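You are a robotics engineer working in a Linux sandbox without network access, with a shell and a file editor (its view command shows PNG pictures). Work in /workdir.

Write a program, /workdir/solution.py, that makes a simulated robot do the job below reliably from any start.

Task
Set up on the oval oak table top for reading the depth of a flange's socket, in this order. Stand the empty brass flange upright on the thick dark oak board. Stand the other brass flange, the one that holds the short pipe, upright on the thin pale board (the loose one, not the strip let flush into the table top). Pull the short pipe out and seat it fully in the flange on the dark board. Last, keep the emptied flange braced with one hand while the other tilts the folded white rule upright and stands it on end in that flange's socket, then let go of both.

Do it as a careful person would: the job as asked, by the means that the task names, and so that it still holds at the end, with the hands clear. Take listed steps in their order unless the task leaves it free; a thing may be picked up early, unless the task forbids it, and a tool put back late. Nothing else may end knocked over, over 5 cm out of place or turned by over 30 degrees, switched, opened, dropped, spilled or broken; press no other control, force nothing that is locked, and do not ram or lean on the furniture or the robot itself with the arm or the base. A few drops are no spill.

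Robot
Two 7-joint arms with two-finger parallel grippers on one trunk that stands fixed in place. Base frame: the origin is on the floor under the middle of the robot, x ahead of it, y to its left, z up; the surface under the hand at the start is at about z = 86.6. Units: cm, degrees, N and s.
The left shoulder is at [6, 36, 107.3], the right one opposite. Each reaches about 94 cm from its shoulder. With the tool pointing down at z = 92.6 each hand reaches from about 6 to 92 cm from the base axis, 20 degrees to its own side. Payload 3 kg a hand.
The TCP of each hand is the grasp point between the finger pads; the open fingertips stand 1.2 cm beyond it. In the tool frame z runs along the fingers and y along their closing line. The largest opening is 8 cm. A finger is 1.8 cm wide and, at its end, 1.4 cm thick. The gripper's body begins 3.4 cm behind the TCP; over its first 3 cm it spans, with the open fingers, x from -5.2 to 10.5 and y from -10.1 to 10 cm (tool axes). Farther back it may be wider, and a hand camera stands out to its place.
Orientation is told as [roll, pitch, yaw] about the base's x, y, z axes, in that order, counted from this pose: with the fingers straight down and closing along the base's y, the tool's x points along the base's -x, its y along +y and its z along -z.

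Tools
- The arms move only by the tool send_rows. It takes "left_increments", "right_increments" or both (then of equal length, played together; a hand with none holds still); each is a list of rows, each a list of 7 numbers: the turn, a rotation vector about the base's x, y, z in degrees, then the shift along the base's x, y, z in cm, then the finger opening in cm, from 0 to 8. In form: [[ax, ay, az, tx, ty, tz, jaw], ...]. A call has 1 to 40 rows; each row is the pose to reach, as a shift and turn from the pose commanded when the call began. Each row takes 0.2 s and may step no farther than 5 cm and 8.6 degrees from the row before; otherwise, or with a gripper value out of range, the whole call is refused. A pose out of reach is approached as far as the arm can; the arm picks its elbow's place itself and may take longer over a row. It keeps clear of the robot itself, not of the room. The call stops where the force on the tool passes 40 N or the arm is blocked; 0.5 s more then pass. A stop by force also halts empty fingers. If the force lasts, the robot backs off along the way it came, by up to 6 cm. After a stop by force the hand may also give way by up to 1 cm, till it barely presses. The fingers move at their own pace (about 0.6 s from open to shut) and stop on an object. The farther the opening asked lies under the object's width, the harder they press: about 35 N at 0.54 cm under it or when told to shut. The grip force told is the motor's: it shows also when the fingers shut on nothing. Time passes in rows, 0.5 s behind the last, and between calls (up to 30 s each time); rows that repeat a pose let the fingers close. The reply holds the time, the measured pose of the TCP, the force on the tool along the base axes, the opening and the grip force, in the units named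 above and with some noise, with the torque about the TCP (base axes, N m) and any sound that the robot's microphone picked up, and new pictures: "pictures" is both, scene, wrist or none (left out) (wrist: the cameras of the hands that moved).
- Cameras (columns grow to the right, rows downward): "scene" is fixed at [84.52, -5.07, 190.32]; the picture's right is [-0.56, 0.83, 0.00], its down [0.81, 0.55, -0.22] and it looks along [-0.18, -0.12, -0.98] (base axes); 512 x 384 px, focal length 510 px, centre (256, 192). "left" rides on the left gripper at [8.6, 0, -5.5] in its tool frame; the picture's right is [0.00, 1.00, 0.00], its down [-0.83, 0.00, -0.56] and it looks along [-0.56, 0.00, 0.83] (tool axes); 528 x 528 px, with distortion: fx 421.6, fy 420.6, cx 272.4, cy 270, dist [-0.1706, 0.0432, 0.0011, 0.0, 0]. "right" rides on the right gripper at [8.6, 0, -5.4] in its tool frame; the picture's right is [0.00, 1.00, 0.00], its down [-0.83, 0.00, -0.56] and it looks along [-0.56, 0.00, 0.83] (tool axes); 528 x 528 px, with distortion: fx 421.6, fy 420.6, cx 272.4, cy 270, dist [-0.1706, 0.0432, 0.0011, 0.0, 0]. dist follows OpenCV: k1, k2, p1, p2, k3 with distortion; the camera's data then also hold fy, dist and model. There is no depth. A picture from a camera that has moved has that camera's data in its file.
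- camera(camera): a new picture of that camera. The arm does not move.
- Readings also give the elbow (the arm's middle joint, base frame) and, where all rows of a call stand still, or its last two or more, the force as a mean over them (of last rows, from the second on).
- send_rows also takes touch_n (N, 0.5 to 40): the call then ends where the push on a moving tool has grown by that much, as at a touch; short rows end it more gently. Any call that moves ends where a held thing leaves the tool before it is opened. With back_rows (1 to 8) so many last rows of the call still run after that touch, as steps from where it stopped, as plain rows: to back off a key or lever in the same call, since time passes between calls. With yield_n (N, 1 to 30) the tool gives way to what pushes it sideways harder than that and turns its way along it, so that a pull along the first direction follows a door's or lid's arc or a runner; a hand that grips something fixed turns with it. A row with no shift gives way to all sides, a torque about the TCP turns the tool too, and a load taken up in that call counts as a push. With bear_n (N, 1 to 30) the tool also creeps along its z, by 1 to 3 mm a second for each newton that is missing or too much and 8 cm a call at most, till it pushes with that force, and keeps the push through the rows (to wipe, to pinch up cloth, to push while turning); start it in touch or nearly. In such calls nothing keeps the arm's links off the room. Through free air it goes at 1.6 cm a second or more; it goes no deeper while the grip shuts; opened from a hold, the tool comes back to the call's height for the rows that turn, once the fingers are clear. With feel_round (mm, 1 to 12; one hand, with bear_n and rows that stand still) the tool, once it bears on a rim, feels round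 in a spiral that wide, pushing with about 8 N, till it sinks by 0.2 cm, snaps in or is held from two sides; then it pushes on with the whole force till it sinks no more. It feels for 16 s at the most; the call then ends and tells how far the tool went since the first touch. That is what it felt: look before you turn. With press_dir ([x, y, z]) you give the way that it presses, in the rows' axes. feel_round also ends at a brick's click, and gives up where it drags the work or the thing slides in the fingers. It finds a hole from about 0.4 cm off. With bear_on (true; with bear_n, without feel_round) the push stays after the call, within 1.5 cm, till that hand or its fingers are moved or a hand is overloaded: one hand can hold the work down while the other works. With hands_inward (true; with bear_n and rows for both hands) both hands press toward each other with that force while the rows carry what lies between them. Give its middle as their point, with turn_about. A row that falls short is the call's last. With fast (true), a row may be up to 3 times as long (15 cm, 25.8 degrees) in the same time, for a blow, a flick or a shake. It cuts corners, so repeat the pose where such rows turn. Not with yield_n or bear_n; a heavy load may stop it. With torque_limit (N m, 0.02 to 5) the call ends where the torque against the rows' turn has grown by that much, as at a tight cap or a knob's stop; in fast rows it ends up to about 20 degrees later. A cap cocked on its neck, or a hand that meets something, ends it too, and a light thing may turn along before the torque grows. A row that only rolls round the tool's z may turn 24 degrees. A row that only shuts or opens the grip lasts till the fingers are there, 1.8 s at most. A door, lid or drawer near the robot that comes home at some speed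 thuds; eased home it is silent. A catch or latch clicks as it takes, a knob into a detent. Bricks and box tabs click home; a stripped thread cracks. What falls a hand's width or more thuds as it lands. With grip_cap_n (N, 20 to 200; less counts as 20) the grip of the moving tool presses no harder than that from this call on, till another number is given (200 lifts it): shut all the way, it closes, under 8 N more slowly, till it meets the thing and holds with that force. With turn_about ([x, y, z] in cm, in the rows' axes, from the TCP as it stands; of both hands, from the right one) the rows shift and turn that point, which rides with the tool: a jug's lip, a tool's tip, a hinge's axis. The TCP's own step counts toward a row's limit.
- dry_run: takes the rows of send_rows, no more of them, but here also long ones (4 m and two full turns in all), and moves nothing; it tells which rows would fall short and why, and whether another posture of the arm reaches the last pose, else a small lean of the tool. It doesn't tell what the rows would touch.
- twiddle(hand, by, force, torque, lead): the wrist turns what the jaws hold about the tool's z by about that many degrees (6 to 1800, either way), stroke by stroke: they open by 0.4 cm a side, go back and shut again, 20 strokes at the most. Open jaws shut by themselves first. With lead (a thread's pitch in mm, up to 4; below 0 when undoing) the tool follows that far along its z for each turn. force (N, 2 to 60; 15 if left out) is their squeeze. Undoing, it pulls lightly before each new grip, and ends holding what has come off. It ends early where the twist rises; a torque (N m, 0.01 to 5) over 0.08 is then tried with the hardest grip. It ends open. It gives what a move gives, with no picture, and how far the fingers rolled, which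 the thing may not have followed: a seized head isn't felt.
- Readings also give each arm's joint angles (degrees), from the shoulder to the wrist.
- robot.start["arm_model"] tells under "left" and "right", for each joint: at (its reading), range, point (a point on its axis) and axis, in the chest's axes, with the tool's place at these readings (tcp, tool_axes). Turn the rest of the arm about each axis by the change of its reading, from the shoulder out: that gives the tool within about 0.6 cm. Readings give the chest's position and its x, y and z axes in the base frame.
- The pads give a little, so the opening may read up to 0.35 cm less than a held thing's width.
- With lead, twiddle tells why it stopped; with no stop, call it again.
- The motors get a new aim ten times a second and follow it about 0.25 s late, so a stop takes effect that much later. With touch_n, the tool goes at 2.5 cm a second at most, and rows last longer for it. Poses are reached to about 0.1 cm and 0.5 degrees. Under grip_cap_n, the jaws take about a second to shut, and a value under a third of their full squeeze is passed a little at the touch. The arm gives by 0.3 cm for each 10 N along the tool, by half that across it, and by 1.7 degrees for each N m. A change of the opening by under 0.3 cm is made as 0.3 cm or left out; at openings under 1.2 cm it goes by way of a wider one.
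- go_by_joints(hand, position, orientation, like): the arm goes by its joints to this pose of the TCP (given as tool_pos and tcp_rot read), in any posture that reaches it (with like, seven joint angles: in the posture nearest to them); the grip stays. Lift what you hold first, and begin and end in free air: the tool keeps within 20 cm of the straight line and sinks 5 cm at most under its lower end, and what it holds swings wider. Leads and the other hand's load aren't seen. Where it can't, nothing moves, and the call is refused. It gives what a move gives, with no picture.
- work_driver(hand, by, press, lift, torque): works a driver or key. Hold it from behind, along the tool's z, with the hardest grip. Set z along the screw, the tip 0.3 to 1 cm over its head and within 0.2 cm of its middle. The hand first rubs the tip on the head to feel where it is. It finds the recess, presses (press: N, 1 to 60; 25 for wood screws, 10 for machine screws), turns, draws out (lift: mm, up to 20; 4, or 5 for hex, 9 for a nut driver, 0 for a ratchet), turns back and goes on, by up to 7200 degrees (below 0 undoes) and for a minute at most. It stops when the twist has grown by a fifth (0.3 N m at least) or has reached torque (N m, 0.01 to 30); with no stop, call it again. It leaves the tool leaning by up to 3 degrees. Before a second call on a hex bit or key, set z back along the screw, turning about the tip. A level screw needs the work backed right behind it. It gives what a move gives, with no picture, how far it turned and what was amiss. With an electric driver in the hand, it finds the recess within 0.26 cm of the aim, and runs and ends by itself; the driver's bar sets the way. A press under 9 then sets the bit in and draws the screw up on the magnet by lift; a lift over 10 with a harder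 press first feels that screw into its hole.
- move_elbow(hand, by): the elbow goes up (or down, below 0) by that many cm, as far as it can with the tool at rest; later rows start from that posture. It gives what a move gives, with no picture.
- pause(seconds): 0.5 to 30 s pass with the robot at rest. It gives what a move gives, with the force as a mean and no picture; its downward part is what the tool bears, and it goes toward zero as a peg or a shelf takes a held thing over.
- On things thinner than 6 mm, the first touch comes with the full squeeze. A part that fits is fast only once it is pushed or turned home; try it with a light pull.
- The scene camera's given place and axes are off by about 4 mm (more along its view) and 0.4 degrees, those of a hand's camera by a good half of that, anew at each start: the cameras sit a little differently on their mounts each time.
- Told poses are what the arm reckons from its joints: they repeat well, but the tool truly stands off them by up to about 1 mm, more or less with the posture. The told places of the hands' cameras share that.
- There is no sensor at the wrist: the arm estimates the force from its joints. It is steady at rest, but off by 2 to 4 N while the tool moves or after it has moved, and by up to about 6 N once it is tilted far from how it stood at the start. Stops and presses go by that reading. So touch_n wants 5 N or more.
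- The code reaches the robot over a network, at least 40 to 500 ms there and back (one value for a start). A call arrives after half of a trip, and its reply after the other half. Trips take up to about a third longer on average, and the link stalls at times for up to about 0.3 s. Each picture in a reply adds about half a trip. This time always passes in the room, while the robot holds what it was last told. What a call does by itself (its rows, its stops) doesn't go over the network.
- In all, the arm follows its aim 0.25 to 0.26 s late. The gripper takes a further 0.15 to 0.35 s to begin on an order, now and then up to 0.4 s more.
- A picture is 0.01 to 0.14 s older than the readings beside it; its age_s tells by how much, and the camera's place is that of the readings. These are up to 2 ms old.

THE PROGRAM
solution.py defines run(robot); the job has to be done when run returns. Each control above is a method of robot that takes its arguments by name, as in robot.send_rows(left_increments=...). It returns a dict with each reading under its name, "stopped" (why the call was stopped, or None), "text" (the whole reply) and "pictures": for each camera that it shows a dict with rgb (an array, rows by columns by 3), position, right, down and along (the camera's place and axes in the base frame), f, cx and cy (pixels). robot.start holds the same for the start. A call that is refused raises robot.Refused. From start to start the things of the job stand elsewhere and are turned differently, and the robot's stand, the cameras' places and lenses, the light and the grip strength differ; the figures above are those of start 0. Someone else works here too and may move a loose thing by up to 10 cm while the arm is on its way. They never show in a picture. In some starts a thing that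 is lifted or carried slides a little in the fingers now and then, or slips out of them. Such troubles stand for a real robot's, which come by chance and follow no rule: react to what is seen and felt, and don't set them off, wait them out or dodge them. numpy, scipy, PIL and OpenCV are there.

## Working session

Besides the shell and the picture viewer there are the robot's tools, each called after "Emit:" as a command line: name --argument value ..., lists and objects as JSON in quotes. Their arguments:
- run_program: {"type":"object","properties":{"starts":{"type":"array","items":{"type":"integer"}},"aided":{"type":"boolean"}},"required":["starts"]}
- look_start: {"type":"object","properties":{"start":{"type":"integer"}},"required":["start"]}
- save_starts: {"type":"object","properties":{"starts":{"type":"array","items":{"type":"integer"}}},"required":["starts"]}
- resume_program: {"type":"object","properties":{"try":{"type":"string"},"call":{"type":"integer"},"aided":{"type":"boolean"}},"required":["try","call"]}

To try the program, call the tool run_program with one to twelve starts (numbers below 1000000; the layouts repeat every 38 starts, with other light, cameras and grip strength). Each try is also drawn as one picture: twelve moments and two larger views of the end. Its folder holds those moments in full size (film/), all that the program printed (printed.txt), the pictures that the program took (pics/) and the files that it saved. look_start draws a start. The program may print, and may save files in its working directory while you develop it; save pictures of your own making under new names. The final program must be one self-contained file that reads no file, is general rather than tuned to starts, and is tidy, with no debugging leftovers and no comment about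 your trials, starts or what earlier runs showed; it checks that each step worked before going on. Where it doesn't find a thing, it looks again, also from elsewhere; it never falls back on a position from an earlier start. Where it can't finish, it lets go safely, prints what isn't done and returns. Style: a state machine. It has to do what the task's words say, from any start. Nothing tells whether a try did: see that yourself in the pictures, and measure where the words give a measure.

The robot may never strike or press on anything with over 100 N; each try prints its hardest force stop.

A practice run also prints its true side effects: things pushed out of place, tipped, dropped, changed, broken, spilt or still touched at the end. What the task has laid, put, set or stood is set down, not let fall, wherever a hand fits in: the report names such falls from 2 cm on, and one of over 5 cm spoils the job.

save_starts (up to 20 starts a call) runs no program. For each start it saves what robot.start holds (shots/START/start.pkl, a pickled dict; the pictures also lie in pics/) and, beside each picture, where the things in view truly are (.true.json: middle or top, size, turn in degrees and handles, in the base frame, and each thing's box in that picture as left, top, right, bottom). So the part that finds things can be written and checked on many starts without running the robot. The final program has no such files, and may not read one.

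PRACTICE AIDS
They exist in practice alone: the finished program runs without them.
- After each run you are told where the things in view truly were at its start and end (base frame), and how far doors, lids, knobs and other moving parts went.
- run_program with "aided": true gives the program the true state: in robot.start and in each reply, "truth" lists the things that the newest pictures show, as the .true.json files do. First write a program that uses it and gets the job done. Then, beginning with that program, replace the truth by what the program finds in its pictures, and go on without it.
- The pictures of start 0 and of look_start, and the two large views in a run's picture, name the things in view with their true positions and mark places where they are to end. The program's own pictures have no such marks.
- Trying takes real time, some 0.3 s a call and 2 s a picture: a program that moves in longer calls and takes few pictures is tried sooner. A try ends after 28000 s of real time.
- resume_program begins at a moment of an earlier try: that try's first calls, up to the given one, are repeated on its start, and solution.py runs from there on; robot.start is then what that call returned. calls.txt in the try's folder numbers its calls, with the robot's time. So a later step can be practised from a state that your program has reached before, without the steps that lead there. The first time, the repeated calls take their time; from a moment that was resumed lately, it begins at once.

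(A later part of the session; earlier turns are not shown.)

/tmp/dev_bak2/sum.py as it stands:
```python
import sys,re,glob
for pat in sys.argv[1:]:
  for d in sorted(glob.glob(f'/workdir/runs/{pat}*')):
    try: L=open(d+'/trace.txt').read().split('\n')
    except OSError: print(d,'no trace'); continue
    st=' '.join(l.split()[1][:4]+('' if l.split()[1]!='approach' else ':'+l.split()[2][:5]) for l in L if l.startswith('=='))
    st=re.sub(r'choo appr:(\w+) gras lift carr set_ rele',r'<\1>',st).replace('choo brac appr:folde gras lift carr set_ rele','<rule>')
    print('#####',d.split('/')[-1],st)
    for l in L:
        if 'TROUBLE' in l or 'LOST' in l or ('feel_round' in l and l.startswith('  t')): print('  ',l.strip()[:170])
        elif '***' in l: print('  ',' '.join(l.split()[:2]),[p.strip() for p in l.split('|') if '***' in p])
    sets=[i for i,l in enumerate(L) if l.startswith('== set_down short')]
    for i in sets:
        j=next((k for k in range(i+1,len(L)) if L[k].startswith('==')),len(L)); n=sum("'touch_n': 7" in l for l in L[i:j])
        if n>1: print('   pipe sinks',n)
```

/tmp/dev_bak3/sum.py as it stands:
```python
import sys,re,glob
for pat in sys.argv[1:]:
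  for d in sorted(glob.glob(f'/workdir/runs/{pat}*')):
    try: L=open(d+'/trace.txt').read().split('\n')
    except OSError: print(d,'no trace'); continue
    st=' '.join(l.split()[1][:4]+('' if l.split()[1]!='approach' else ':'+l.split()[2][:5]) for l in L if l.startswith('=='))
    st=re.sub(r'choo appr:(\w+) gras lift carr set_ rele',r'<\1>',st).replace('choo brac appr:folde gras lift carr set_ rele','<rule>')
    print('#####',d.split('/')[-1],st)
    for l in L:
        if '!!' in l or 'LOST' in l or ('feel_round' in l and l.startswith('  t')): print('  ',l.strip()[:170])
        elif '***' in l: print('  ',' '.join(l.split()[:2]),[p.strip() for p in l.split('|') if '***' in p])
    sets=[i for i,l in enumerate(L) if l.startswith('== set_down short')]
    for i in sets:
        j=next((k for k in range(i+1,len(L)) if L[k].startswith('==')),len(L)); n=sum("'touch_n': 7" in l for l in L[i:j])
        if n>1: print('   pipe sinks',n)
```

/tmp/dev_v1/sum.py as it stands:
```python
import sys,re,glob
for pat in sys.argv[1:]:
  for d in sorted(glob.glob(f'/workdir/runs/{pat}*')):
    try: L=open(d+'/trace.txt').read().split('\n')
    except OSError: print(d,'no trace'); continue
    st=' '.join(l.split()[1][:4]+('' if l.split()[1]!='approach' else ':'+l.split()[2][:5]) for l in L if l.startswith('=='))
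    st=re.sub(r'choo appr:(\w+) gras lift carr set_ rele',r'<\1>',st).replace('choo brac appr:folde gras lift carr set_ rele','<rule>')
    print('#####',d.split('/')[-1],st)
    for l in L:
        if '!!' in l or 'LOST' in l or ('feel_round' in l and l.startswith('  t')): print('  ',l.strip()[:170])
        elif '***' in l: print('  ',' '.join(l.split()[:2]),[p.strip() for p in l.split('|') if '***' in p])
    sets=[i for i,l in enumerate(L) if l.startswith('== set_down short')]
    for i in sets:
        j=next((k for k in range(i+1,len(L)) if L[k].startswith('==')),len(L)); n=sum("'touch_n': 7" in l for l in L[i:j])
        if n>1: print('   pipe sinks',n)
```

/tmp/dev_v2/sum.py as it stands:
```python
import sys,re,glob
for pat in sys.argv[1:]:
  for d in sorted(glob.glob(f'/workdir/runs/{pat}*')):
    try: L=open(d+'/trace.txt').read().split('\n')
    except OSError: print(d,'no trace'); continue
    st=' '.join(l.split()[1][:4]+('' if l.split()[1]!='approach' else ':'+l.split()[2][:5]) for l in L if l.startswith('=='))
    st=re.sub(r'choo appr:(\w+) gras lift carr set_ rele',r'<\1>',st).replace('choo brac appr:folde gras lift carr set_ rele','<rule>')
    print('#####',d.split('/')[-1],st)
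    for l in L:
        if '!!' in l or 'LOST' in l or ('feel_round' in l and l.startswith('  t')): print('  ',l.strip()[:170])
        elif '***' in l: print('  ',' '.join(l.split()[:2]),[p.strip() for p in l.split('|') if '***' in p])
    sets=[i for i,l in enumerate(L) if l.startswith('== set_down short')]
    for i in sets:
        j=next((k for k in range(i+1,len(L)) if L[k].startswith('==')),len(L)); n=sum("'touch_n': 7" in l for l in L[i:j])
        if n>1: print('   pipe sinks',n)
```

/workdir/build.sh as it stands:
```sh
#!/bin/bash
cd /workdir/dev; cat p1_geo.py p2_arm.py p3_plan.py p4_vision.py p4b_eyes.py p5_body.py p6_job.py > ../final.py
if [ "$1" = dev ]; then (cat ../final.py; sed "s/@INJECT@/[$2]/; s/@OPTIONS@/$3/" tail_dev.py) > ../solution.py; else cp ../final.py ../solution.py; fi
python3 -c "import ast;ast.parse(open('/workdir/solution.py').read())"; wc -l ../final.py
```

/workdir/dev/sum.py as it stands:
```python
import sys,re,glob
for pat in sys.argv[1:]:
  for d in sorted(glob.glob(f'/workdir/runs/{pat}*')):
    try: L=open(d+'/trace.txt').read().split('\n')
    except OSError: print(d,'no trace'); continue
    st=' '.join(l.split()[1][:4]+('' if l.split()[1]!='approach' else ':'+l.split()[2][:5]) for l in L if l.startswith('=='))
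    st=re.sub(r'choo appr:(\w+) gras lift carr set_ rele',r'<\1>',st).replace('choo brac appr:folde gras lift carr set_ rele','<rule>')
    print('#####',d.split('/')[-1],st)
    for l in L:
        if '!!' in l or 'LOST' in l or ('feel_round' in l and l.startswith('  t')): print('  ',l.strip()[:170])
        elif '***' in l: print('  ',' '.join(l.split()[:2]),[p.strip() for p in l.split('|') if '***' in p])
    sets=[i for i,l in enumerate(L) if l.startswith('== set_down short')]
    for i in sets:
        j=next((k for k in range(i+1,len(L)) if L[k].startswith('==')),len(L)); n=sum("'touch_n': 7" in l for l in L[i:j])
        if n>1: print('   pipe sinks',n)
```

```bash
cd /workdir && python3 dev/sum.py 037 | cut -c1-400; grep -A22 "== draw_near" runs/037_start431/trace.txt | cut -c1-220
```

```text
##### 037_start430 surv choo reco surv choo appr:empty gras reco surv <empty> <pipe> <short> surv <rule> surv choo fini
   !! TROUBLE no way found to move the empty flange
   !! TROUBLE the empty flange is not where it was
##### 037_start431 surv choo draw reco surv <empty> <pipe> <short> surv <rule> surv choo fini
== draw_near empty flange right cpu 12
  t22.5 go_by_joints right 0  [81.62, -23.31, 116.06] F [0.8, 4.0, -0.4] w 8.01 0.0  
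  t23.4 go_by_joints right 0  [81.61, -23.34, 116.03] F [0.7, 4.2, -0.7] w 8.01 0.1  
  t25.3 send_rows right 6  [81.56, -23.3, 102.51] F [0.7, 4.2, 1.1] w 0.0 27.9  
  t26.1 send_rows right 1  [81.56, -23.3, 102.51] F [0.7, 4.2, 0.9] w 0.0 27.5  
     look 1 ['s', 'r']  | hold 23/24 e0.10 | empty 41/45 e0.11 (0.11 -0.03 -0.02 tilt 0.1/0) | dark 32/32 e0.20 | tube 14/14 e0.07 | pale 19/19 e0.06 | rule 5/5 e0.07
  t30.6 send_rows right 16 {'touch_n': 12} [84.52, -24.95, 97.03] F [1.1, 2.7, -0.4] w 0.0 28.5  
  t31.5 send_rows right 1  [84.52, -24.93, 97.07] F [1.0, 2.6, -0.5] w 0.0 28.2  
     look 2 ['s', 'r']  | hold 20/21 e0.11 | empty 35/40 e0.12 (0.11 -0.03 -0.00 tilt 0.1/0) | dark 27/29 e0.19 | tube 14/14 e0.08 | pale 18/18 e0.05 | rule 5/5 e0.06
  t34.8 send_rows right 10 {'touch_n': 12} [86.74, -26.22, 93.35] F [0.7, 3.2, 1.1] w 0.0 28.4  
  t35.6 send_rows right 1  [86.74, -26.19, 93.36] F [0.8, 3.0, 1.1] w 0.0 27.6  
     look 3 ['s', 'r']  | hold 19/20 e0.13 | empty 31/35 e0.14 (0.12 -0.05 0.04 tilt 0.1/0) | dark 26/26 e0.20 | tube 14/14 e0.11 | pale 17/18 e0.05 | rule 7/7 e0.09
  t37.8 send_rows right 5 {'touch_n': 7} [86.74, -26.15, 92.78] F [1.6, 4.6, 2.1] w 0.0 27.3 stopped in row 5 (right hand): the force on the tool changed by as much as was asked; the commanded pose now lies on the row's 
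  t41.1 send_rows right 13 {'bear_n': 18} [85.08, -23.04, 92.8] F [5.2, -1.4, 18.9] w 0.0 28.0  
       truth empty flange [89.6, -25.8, 93.6] -128.0 0 [90.4, 96.9] in hand [4.9 0.1 2.3]
== recover empty flange right cpu 13
  t43.2 pause right 0  [85.08, -23.03, 92.8] F [5.1, -1.2, 18.7] w 0.0 28.1  
  t47.3 send_rows right 17  [79.46, -19.76, 102.15] F [0.9, 3.8, 0.6] w 0.0 28.0  
  t49.4 send_rows right 7  [79.42, -19.72, 116.01] F [0.5, 2.3, 1.1] w 0.0 28.1  
  t51.2 send_rows right 2  [79.43, -19.71, 115.97] F [0.5, 2.2, 1.0] w 7.95 0.3  
  t52.3 send_rows left 2  [55.96, 25.02, 123.99] F [0.4, 0.4, 0.6] w 8.01 0.1  
== survey empty flange right cpu 13
  t55.9 go_by_joints right 0  [56.94, -31.0, 130.07] F [-0.3, 1.1, 1.1] w 7.95 0.1  
```

```bash
cd /workdir && ./build.sh && awk 'length>115' solution.py | head; python3 - <<'EOF'
import ast,re,collections
src=open('/workdir/solution.py').read()
tree=ast.parse(src)
names=set()
for n in ast.walk(tree):
    if isinstance(n,(ast.FunctionDef,ast.ClassDef)): names.add(n.name)
for n in tree.body:
    if isinstance(n,ast.Assign):
        for t in n.targets:
            for x in ast.walk(t):
                if isinstance(x,ast.Name): names.add(x.id)
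words=collections.Counter(re.findall(r'[A-Za-z_][A-Za-z_0-9]*',src))
print([n for n in names if words[n]<2])
attrs=collections.Counter(n.attr for n in ast.walk(tree) if isinstance(n,ast.Attribute) and isinstance(n.value,ast.Name) and n.value.id=='self')
print([a for a,c in attrs.items() if words[a]<2])
EOF
python3 -m pyflakes solution.py 2>&1 | head; grep -n -i -E "open\(|truth|trial|debug|start [0-9]" solution.py; cp -r dev /tmp/dev_v3; cp solution.py /tmp/solution_v3.py
```

```text
1972 ../final.py
[]
[]
python3.13: No module named pyflakes
```

Emit:
run_program --starts '[2000]'

```text
start 2000: the program ran to its end; ended at 276 s after 107 calls; force stops 0; side effects: none; picture: runs/038_start2000/film.png
truly, at the start (base frame, cm): spare flange middle [87.8, -26.1, 93.6], turned -128.0 degrees; dark oak sample middle [73.1, -42.2, 92.3], turned 129.0 degrees; pipe flange middle [84.0, -3.5, 93.6], turned -105.0 degrees; thin test board middle [60.8, -8.5, 91.0], turned -45.0 degrees; short pipe middle [84.0, -3.5, 97.1], turned -125.0 degrees; spare flange socket top [87.8, -26.1, 91.2], turned -140.0 degrees; folding rule middle [59.8, -23.3, 92.1], turned -27.0 degrees; flange socket top [84.0, -3.5, 91.3], turned -135.0 degrees; wireless charger middle [71.7, 8.4, 88.5], turned -143.0 degrees; foam mounting pad middle [71.6, 8.5, 87.2], turned -143.0 degrees; plywood cover plate middle [86.3, 6.4, 90.1], turned -143.0 degrees; paint brush middle [55.5, 43.5, 86.8], turned 45.0 degrees
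truly, at the end (base frame, cm): spare flange middle [73.1, -42.3, 97.4], turned -128.0 degrees; dark oak sample middle [73.1, -42.2, 92.3], turned 129.0 degrees; pipe flange middle [60.8, -8.4, 94.8], turned -106.0 degrees; thin test board middle [60.8, -8.5, 91.0], turned -45.0 degrees; short pipe middle [73.0, -42.3, 100.9], turned -126.0 degrees; spare flange socket top [73.1, -42.3, 95.0], turned -140.0 degrees; folding rule middle [60.9, -8.4, 104.2], turned -151.0 degrees; flange socket top [60.8, -8.4, 92.5], turned -136.0 degrees; paint brush middle [55.5, 43.5, 86.8], turned 45.0 degrees; wireless charger middle [71.7, 8.4, 88.5], turned -143.0 degrees; foam mounting pad middle [71.6, 8.5, 87.2], turned -143.0 degrees; felt waxing block middle [50.2, 50.2, 87.8], turned -141.0 degrees
All four steps are done.
```

Emit:
run_program --starts '[2001,2002,2003,2004,2005,2006,2007,2008,2009,2010,2011,2012]'

```text
start 2001: the program ran to its end; ended at 274 s after 117 calls; force stops 0; side effects: none; picture: runs/039_start2001/film.png
truly, at the start (base frame, cm): spare flange middle [76.4, -15.5, 93.6], turned -135.0 degrees; dark oak sample middle [95.5, -25.9, 92.3], turned 158.0 degrees; pipe flange middle [87.5, 0.0, 93.6], turned -105.0 degrees; thin test board middle [64.3, -4.9, 91.0], turned -45.0 degrees; short pipe middle [87.5, 0.0, 97.1], turned -125.0 degrees; spare flange socket top [76.4, -15.5, 91.2], turned -147.0 degrees; folding rule middle [67.7, -21.8, 92.1], turned 146.0 degrees; flange socket top [87.5, 0.0, 91.3], turned -135.0 degrees; wireless charger middle [75.3, 12.0, 88.5], turned -143.0 degrees; foam mounting pad middle [75.2, 12.0, 87.2], turned -143.0 degrees
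truly, at the end (base frame, cm): spare flange middle [95.6, -26.0, 97.4], turned -135.0 degrees; dark oak sample middle [95.5, -25.9, 92.3], turned 158.0 degrees; pipe flange middle [64.2, -4.9, 94.8], turned -104.0 degrees; thin test board middle [64.3, -4.9, 91.0], turned -45.0 degrees; short pipe middle [95.7, -26.1, 100.9], turned -154.0 degrees; spare flange socket top [95.6, -26.0, 95.0], turned -147.0 degrees; folding rule middle [64.3, -4.7, 104.2], turned -154.0 degrees; flange socket top [64.2, -4.9, 92.5], turned -134.0 degrees; wireless charger middle [75.3, 12.0, 88.5], turned -143.0 degrees; foam mounting pad middle [75.2, 12.0, 87.2], turned -143.0 degrees; paint brush middle [59.0, 47.0, 86.8], turned 45.0 degrees
All four steps are done.

start 2002: the program ran to its end; ended at 398 s after 177 calls; force stops 0; side effects: none; picture: runs/039_start2002/film.png
truly, at the start (base frame, cm): spare flange middle [64.4, -31.7, 93.6], turned -123.0 degrees; dark oak sample middle [84.0, -35.4, 92.3], turned -43.0 degrees; pipe flange middle [84.0, -3.5, 93.6], turned -105.0 degrees; thin test board middle [60.8, -8.5, 91.0], turned -45.0 degrees; short pipe middle [84.0, -3.5, 97.1], turned -125.0 degrees; spare flange socket top [64.4, -31.7, 91.2], turned -135.0 degrees; folding rule middle [60.3, -22.1, 92.1], turned -135.0 degrees; flange socket top [84.0, -3.5, 91.3], turned -135.0 degrees; wireless charger middle [71.7, 8.4, 88.5], turned -143.0 degrees; foam mounting pad middle [71.6, 8.5, 87.2], turned -143.0 degrees
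truly, at the end (base frame, cm): spare flange middle [84.2, -35.5, 97.4], turned -124.0 degrees; dark oak sample middle [84.0, -35.4, 92.3], turned -43.0 degrees; pipe flange middle [60.8, -8.4, 94.8], turned -102.0 degrees; thin test board middle [60.8, -8.5, 91.0], turned -45.0 degrees; short pipe middle [84.3, -35.6, 100.9], turned -125.0 degrees; spare flange socket top [84.2, -35.5, 95.0], turned -136.0 degrees; folding rule middle [60.9, -8.4, 104.2], turned -52.0 degrees; flange socket top [60.8, -8.4, 92.5], turned -132.0 degrees; paint brush middle [55.5, 43.5, 86.8], turned 45.0 degrees; wireless charger middle [71.7, 8.4, 88.5], turned -143.0 degrees; foam mounting pad middle [71.6, 8.5, 87.2], turned -143.0 degrees; felt waxing block middle [50.2, 50.2, 87.8], turned -141.0 degrees
carry: the right hand stopped in row 17 (right hand): the held thing left the tool; the commanded pose is now the measured one
carry: the right hand stopped in row 11 (right hand): the held thing left the tool; the commanded pose is now the measured one
All four steps are done.

start 2003: the program ran to its end; ended at 277 s after 109 calls; force stops 0; side effects: none; picture: runs/039_start2003/film.png
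truly, at the start (base frame, cm): spare flange middle [76.4, -22.6, 93.6], turned -135.0 degrees; dark oak sample middle [86.8, -38.7, 92.3], turned -134.0 degrees; pipe flange middle [87.6, -7.0, 93.6], turned -105.0 degrees; thin test board middle [64.3, -12.0, 91.0], turned -45.0 degrees; short pipe middle [87.6, -7.0, 97.1], turned -125.0 degrees; spare flange socket top [76.4, -22.6, 91.2], turned -147.0 degrees; folding rule middle [62.7, -30.2, 92.1], turned 175.0 degrees; flange socket top [87.6, -7.0, 91.3], turned -135.0 degrees; wireless charger middle [75.3, 4.9, 88.5], turned -143.0 degrees; foam mounting pad middle [75.2, 5.0, 87.2], turned -143.0 degrees
truly, at the end (base frame, cm): spare flange middle [87.0, -38.8, 97.4], turned -130.0 degrees; dark oak sample middle [86.8, -38.7, 92.3], turned -134.0 degrees; pipe flange middle [64.4, -12.0, 94.8], turned -109.0 degrees; thin test board middle [64.4, -12.0, 91.0], turned -45.0 degrees; short pipe middle [87.1, -38.8, 100.9], turned -125.0 degrees; spare flange socket top [87.0, -38.8, 95.0], turned -142.0 degrees; folding rule middle [64.5, -12.0, 104.2], turned 37.0 degrees; flange socket top [64.4, -12.0, 92.5], turned -139.0 degrees; paint brush middle [59.0, 40.0, 86.8], turned 45.0 degrees; felt waxing block middle [53.7, 46.7, 87.8], turned -141.0 degrees
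All four steps are done.

start 2004: the program ran to its end; ended at 443 s after 205 calls; force stops 0; side effects: none; picture: runs/039_start2004/film.png
truly, at the start (base frame, cm): spare flange middle [77.2, -36.8, 93.6], turned -138.0 degrees; dark oak sample middle [93.4, -25.4, 92.3], turned -32.0 degrees; pipe flange middle [87.5, 0.0, 93.6], turned -105.0 degrees; thin test board middle [64.3, -4.9, 91.0], turned -45.0 degrees; short pipe middle [87.5, 0.0, 97.1], turned -125.0 degrees; spare flange socket top [77.2, -36.8, 91.2], turned -150.0 degrees; folding rule middle [60.4, -17.9, 92.1], turned 168.0 degrees; flange socket top [87.5, 0.0, 91.3], turned -135.0 degrees
truly, at the end (base frame, cm): spare flange middle [93.3, -25.4, 97.4], turned -129.0 degrees; dark oak sample middle [93.4, -25.4, 92.3], turned -32.0 degrees; pipe flange middle [64.3, -4.8, 94.8], turned -106.0 degrees; thin test board middle [64.3, -4.9, 91.0], turned -45.0 degrees; short pipe middle [93.2, -25.3, 100.9], turned -130.0 degrees; spare flange socket top [93.3, -25.4, 95.0], turned -141.0 degrees; folding rule middle [64.4, -4.9, 104.2], turned -152.0 degrees; flange socket top [64.3, -4.8, 92.5], turned -135.0 degrees; wireless charger middle [75.3, 12.0, 88.5], turned -143.0 degrees; foam mounting pad middle [75.2, 12.0, 87.2], turned -143.0 degrees
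lift: the right hand stopped in row 7 (right hand): the held thing left the tool; the commanded pose is now the measured one
lift: the right hand stopped in row 10 (right hand): the held thing left the tool; the commanded pose is now the measured one
carry: the right hand stopped in row 40 (right hand): the held thing left the tool; the commanded pose is now the measured one
All four steps are done.

start 2005: the program ran to its end; ended at 290 s after 108 calls; force stops 0; side effects: none; picture: runs/039_start2005/film.png
truly, at the start (base frame, cm): spare flange middle [81.2, -25.9, 93.6], turned -32.0 degrees; dark oak sample middle [72.8, -43.8, 92.3], turned 23.0 degrees; pipe flange middle [84.0, -3.5, 93.6], turned -105.0 degrees; thin test board middle [60.8, -8.5, 91.0], turned -45.0 degrees; short pipe middle [84.0, -3.5, 97.1], turned -125.0 degrees; spare flange socket top [81.2, -25.9, 91.2], turned -44.0 degrees; folding rule middle [57.0, -21.8, 92.1], turned -41.0 degrees; flange socket top [84.0, -3.5, 91.3], turned -135.0 degrees; wireless charger middle [71.7, 8.4, 88.5], turned -143.0 degrees; foam mounting pad middle [71.6, 8.5, 87.2], turned -143.0 degrees; plywood cover plate middle [86.3, 6.4, 90.1], turned -143.0 degrees
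truly, at the end (base frame, cm): spare flange middle [72.9, -44.0, 97.4], turned -32.0 degrees; dark oak sample middle [72.8, -43.8, 92.3], turned 23.0 degrees; pipe flange middle [60.8, -8.5, 94.8], turned -105.0 degrees; thin test board middle [60.8, -8.5, 91.0], turned -45.0 degrees; short pipe middle [72.9, -44.1, 100.9], turned -125.0 degrees; folding rule middle [60.9, -8.5, 104.2], turned -150.0 degrees; flange socket top [60.8, -8.5, 92.5], turned -134.0 degrees; wireless charger middle [71.7, 8.4, 88.5], turned -143.0 degrees; foam mounting pad middle [71.6, 8.5, 87.2], turned -143.0 degrees
All four steps are done.

start 2006: the program ran to its end; ended at 296 s after 132 calls; force stops 0; side effects: none; picture: runs/039_start2006/film.png
truly, at the start (base frame, cm): spare flange middle [76.4, -15.5, 93.6], turned -135.0 degrees; dark oak sample middle [92.4, -28.7, 92.3], turned -133.0 degrees; pipe flange middle [87.5, 0.0, 93.6], turned -105.0 degrees; thin test board middle [64.3, -4.9, 91.0], turned -45.0 degrees; short pipe middle [87.5, 0.0, 97.1], turned -125.0 degrees; spare flange socket top [76.4, -15.5, 91.2], turned -147.0 degrees; folding rule middle [60.6, -18.1, 92.1], turned 116.0 degrees; flange socket top [87.5, 0.0, 91.3], turned -135.0 degrees; wireless charger middle [75.3, 12.0, 88.5], turned -143.0 degrees; foam mounting pad middle [75.2, 12.0, 87.2], turned -143.0 degrees
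truly, at the end (base frame, cm): spare flange middle [92.6, -28.9, 97.4], turned -135.0 degrees; dark oak sample middle [92.4, -28.7, 92.3], turned -133.0 degrees; pipe flange middle [64.3, -4.9, 94.8], turned -106.0 degrees; thin test board middle [64.3, -4.9, 91.0], turned -45.0 degrees; short pipe middle [92.6, -28.9, 100.9], turned -123.0 degrees; spare flange socket top [92.6, -28.9, 95.0], turned -147.0 degrees; folding rule middle [64.5, -4.8, 104.2], turned -151.0 degrees; flange socket top [64.3, -4.9, 92.5], turned -135.0 degrees; wireless charger middle [75.3, 12.0, 88.5], turned -143.0 degrees; foam mounting pad middle [75.2, 12.0, 87.2], turned -143.0 degrees
lift: the right hand stopped in row 7 (right hand): the held thing left the tool; the commanded pose is now the measured one
All four steps are done.

start 2007: the program ran to its end; ended at 282 s after 119 calls; force stops 0; side effects: none; picture: runs/039_start2007/film.png
truly, at the start (base frame, cm): spare flange middle [76.4, -15.5, 93.6], turned -135.0 degrees; dark oak sample middle [83.2, -34.3, 92.3], turned 116.0 degrees; pipe flange middle [87.5, 0.0, 93.6], turned -105.0 degrees; thin test board middle [64.3, -4.9, 91.0], turned -45.0 degrees; short pipe middle [87.5, 0.0, 97.1], turned -125.0 degrees; spare flange socket top [76.4, -15.5, 91.2], turned -147.0 degrees; folding rule middle [61.5, -22.6, 92.1], turned 124.0 degrees; flange socket top [87.5, 0.0, 91.3], turned -135.0 degrees
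truly, at the end (base frame, cm): spare flange middle [83.3, -34.5, 97.4], turned -133.0 degrees; dark oak sample middle [83.2, -34.3, 92.3], turned 116.0 degrees; pipe flange middle [64.2, -5.0, 94.8], turned -105.0 degrees; thin test board middle [64.3, -4.9, 91.0], turned -45.0 degrees; short pipe middle [83.4, -34.6, 100.9], turned -124.0 degrees; spare flange socket top [83.3, -34.5, 95.0], turned -145.0 degrees; folding rule middle [64.3, -4.9, 104.2], turned -156.0 degrees; flange socket top [64.2, -5.0, 92.5], turned -135.0 degrees; wireless charger middle [75.3, 12.0, 88.5], turned -143.0 degrees; foam mounting pad middle [75.2, 12.0, 87.2], turned -143.0 degrees
grasp: the empty flange is not where it was
All four steps are done.

start 2008: the program ran to its end; ended at 262 s after 109 calls; force stops 0; side effects: none; picture: runs/039_start2008/film.png
truly, at the start (base frame, cm): spare flange middle [76.4, -15.6, 93.6], turned -135.0 degrees; dark oak sample middle [93.6, -28.0, 92.3], turned 174.0 degrees; pipe flange middle [87.5, 0.0, 93.6], turned -105.0 degrees; thin test board middle [64.3, -4.9, 91.0], turned -45.0 degrees; short pipe middle [87.5, 0.0, 97.1], turned -125.0 degrees; spare flange socket top [76.4, -15.6, 91.2], turned -147.0 degrees; folding rule middle [62.4, -23.9, 92.1], turned -30.0 degrees; flange socket top [87.5, 0.0, 91.3], turned -135.0 degrees; wireless charger middle [75.3, 12.0, 88.5], turned -143.0 degrees; foam mounting pad middle [75.2, 12.0, 87.2], turned -143.0 degrees
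truly, at the end (base frame, cm): spare flange middle [93.7, -28.2, 97.4], turned -135.0 degrees; dark oak sample middle [93.6, -28.0, 92.3], turned 174.0 degrees; pipe flange middle [64.3, -4.9, 94.8], turned -106.0 degrees; thin test board middle [64.3, -4.9, 91.0], turned -45.0 degrees; short pipe middle [93.8, -28.2, 100.9], turned -126.0 degrees; spare flange socket top [93.7, -28.2, 95.0], turned -147.0 degrees; folding rule middle [64.4, -4.8, 104.2], turned -153.0 degrees; flange socket top [64.3, -4.9, 92.5], turned -136.0 degrees; wireless charger middle [75.3, 12.0, 88.5], turned -143.0 degrees; foam mounting pad middle [75.2, 12.0, 87.2], turned -143.0 degrees
All four steps are done.

start 2009: the program ran to its end; ended at 280 s after 111 calls; force stops 0; side effects: none; picture: runs/039_start2009/film.png
truly, at the start (base frame, cm): spare flange middle [72.8, -19.1, 93.6], turned -135.0 degrees; dark oak sample middle [75.1, -41.9, 92.3], turned -58.0 degrees; pipe flange middle [84.0, -3.5, 93.6], turned -105.0 degrees; thin test board middle [60.8, -8.5, 91.0], turned -45.0 degrees; short pipe middle [84.0, -3.5, 97.1], turned -125.0 degrees; spare flange socket top [72.8, -19.1, 91.2], turned -147.0 degrees; folding rule middle [74.0, -8.6, 92.1], turned -46.0 degrees; flange socket top [84.0, -3.5, 91.3], turned -135.0 degrees; wireless charger middle [71.7, 8.4, 88.5], turned -143.0 degrees; foam mounting pad middle [71.6, 8.5, 87.2], turned -143.0 degrees; plywood cover plate middle [86.3, 6.4, 90.1], turned -143.0 degrees
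truly, at the end (base frame, cm): spare flange middle [75.1, -41.9, 97.4], turned -135.0 degrees; dark oak sample middle [75.1, -41.9, 92.3], turned -58.0 degrees; pipe flange middle [60.9, -8.3, 94.8], turned -105.0 degrees; thin test board middle [60.8, -8.5, 91.0], turned -45.0 degrees; short pipe middle [75.1, -41.9, 100.9], turned -125.0 degrees; spare flange socket top [75.1, -41.9, 95.0], turned -147.0 degrees; folding rule middle [60.9, -8.3, 104.2], turned 87.0 degrees; flange socket top [60.9, -8.3, 92.5], turned -135.0 degrees; paint brush middle [55.5, 43.5, 86.8], turned 45.0 degrees; wireless charger middle [71.7, 8.4, 88.5], turned -143.0 degrees; foam mounting pad middle [71.6, 8.5, 87.2], turned -143.0 degrees
All four steps are done.

start 2010: the program ran to its end; ended at 282 s after 111 calls; force stops 0; side effects: none; picture: runs/039_start2010/film.png
truly, at the start (base frame, cm): spare flange middle [72.8, -19.1, 93.6], turned -135.0 degrees; dark oak sample middle [76.0, -40.1, 92.3], turned 148.0 degrees; pipe flange middle [84.0, -3.5, 93.6], turned -105.0 degrees; thin test board middle [60.8, -8.5, 91.0], turned -45.0 degrees; short pipe middle [84.0, -3.5, 97.1], turned -125.0 degrees; spare flange socket top [72.8, -19.1, 91.2], turned -147.0 degrees; folding rule middle [57.7, -21.8, 92.1], turned -52.0 degrees; flange socket top [84.0, -3.5, 91.3], turned -135.0 degrees; wireless charger middle [71.7, 8.4, 88.5], turned -143.0 degrees; foam mounting pad middle [71.6, 8.5, 87.2], turned -143.0 degrees; paint brush middle [55.5, 43.5, 86.8], turned 45.0 degrees; plywood cover plate middle [86.3, 6.4, 90.1], turned -143.0 degrees
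truly, at the end (base frame, cm): spare flange middle [76.0, -40.1, 97.4], turned -136.0 degrees; dark oak sample middle [76.0, -40.1, 92.3], turned 148.0 degrees; pipe flange middle [60.6, -8.4, 94.8], turned -104.0 degrees; thin test board middle [60.8, -8.5, 91.0], turned -45.0 degrees; short pipe middle [76.0, -40.0, 100.9], turned -124.0 degrees; spare flange socket top [76.0, -40.1, 95.0], turned -148.0 degrees; folding rule middle [60.8, -8.3, 104.2], turned -153.0 degrees; flange socket top [60.6, -8.4, 92.5], turned -134.0 degrees; paint brush middle [55.5, 43.5, 86.8], turned 45.0 degrees; wireless charger middle [71.7, 8.4, 88.5], turned -143.0 degrees; foam mounting pad middle [71.6, 8.5, 87.2], turned -143.0 degrees
All four steps are done.

start 2011: the program ran to its end; ended at 267 s after 115 calls; force stops 0; side effects: none; picture: runs/039_start2011/film.png
truly, at the start (base frame, cm): spare flange middle [66.3, -29.7, 93.6], turned -153.0 degrees; dark oak sample middle [81.1, -38.7, 92.3], turned -48.0 degrees; pipe flange middle [84.0, -3.5, 93.6], turned -105.0 degrees; thin test board middle [60.8, -8.5, 91.0], turned -45.0 degrees; short pipe middle [84.0, -3.5, 97.1], turned -125.0 degrees; spare flange socket top [66.3, -29.7, 91.2], turned -165.0 degrees; folding rule middle [60.3, -22.1, 92.1], turned -135.0 degrees; flange socket top [84.0, -3.5, 91.3], turned -135.0 degrees; wireless charger middle [71.7, 8.4, 88.5], turned -143.0 degrees; foam mounting pad middle [71.6, 8.5, 87.2], turned -143.0 degrees; plywood cover plate middle [86.3, 6.4, 90.1], turned -143.0 degrees; paint brush middle [55.5, 43.5, 86.8], turned 45.0 degrees
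truly, at the end (base frame, cm): spare flange middle [81.4, -39.1, 97.4], turned -153.0 degrees; dark oak sample middle [81.1, -38.7, 92.3], turned -48.0 degrees; pipe flange middle [60.8, -8.7, 94.8], turned -108.0 degrees; thin test board middle [60.8, -8.5, 91.0], turned -45.0 degrees; short pipe middle [81.4, -39.1, 100.9], turned -127.0 degrees; spare flange socket top [81.4, -39.1, 95.0], turned -165.0 degrees; folding rule middle [60.9, -8.7, 104.2], turned 22.0 degrees; flange socket top [60.8, -8.7, 92.5], turned -138.0 degrees; paint brush middle [55.5, 43.5, 86.8], turned 45.0 degrees; wireless charger middle [71.7, 8.4, 88.5], turned -143.0 degrees; foam mounting pad middle [71.6, 8.5, 87.2], turned -143.0 degrees; felt waxing block middle [50.2, 50.2, 87.8], turned -141.0 degrees
All four steps are done.

start 2012: the program ran to its end; ended at 274 s after 107 calls; force stops 0; side effects: none; picture: runs/039_start2012/film.png
truly, at the start (base frame, cm): spare flange middle [79.9, -19.1, 93.6], turned -135.0 degrees; dark oak sample middle [84.4, -40.9, 92.3], turned 167.0 degrees; pipe flange middle [91.1, -3.5, 93.6], turned -105.0 degrees; thin test board middle [67.9, -8.5, 91.0], turned -45.0 degrees; short pipe middle [91.1, -3.5, 97.1], turned -125.0 degrees; spare flange socket top [79.9, -19.1, 91.2], turned -147.0 degrees; folding rule middle [67.4, -22.1, 92.1], turned -135.0 degrees; flange socket top [91.1, -3.5, 91.3], turned -135.0 degrees; wireless charger middle [78.8, 8.4, 88.5], turned -143.0 degrees; foam mounting pad middle [78.7, 8.5, 87.2], turned -143.0 degrees
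truly, at the end (base frame, cm): spare flange middle [84.5, -41.1, 97.4], turned -134.0 degrees; dark oak sample middle [84.4, -40.9, 92.3], turned 167.0 degrees; pipe flange middle [67.8, -8.6, 94.8], turned -106.0 degrees; thin test board middle [67.9, -8.5, 91.0], turned -45.0 degrees; short pipe middle [84.6, -41.1, 100.9], turned -126.0 degrees; spare flange socket top [84.5, -41.1, 95.0], turned -146.0 degrees; folding rule middle [67.9, -8.7, 104.2], turned -154.0 degrees; flange socket top [67.8, -8.6, 92.5], turned -136.0 degrees; paint brush middle [62.6, 43.5, 86.8], turned 45.0 degrees
All four steps are done.
```

View /workdir/runs/039_start2004/film.png

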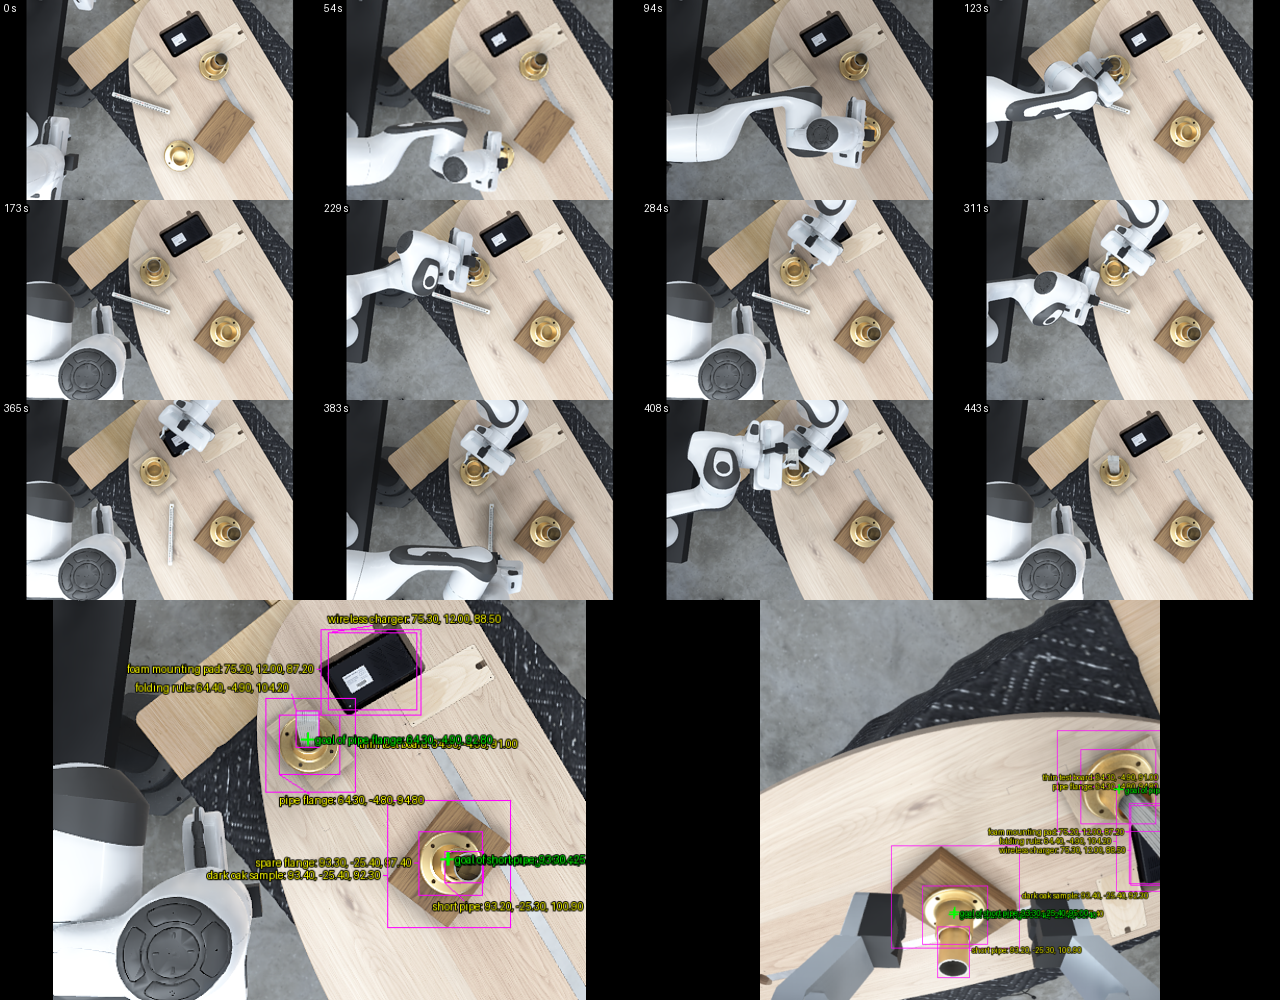

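```bash
cd /workdir; ls runs/039_start2004; head -5 runs/039_start2004/calls.txt | cut -c1-250; for s in 2002 2004 2006 2007; do echo "## $s"; grep -n -i -E "left the tool|stopped" runs/039_start$s/calls.txt | cut -c1-220; done
```

```text
calls.txt
film
film.png
pics
printed.txt
solution.py
1 2.8 s go_by_joints
2 3.6 s go_by_joints
3 5.5 s go_by_joints
4 6.3 s go_by_joints
5 7.1 s send_rows
## 2002
## 2004
## 2006
## 2007
```

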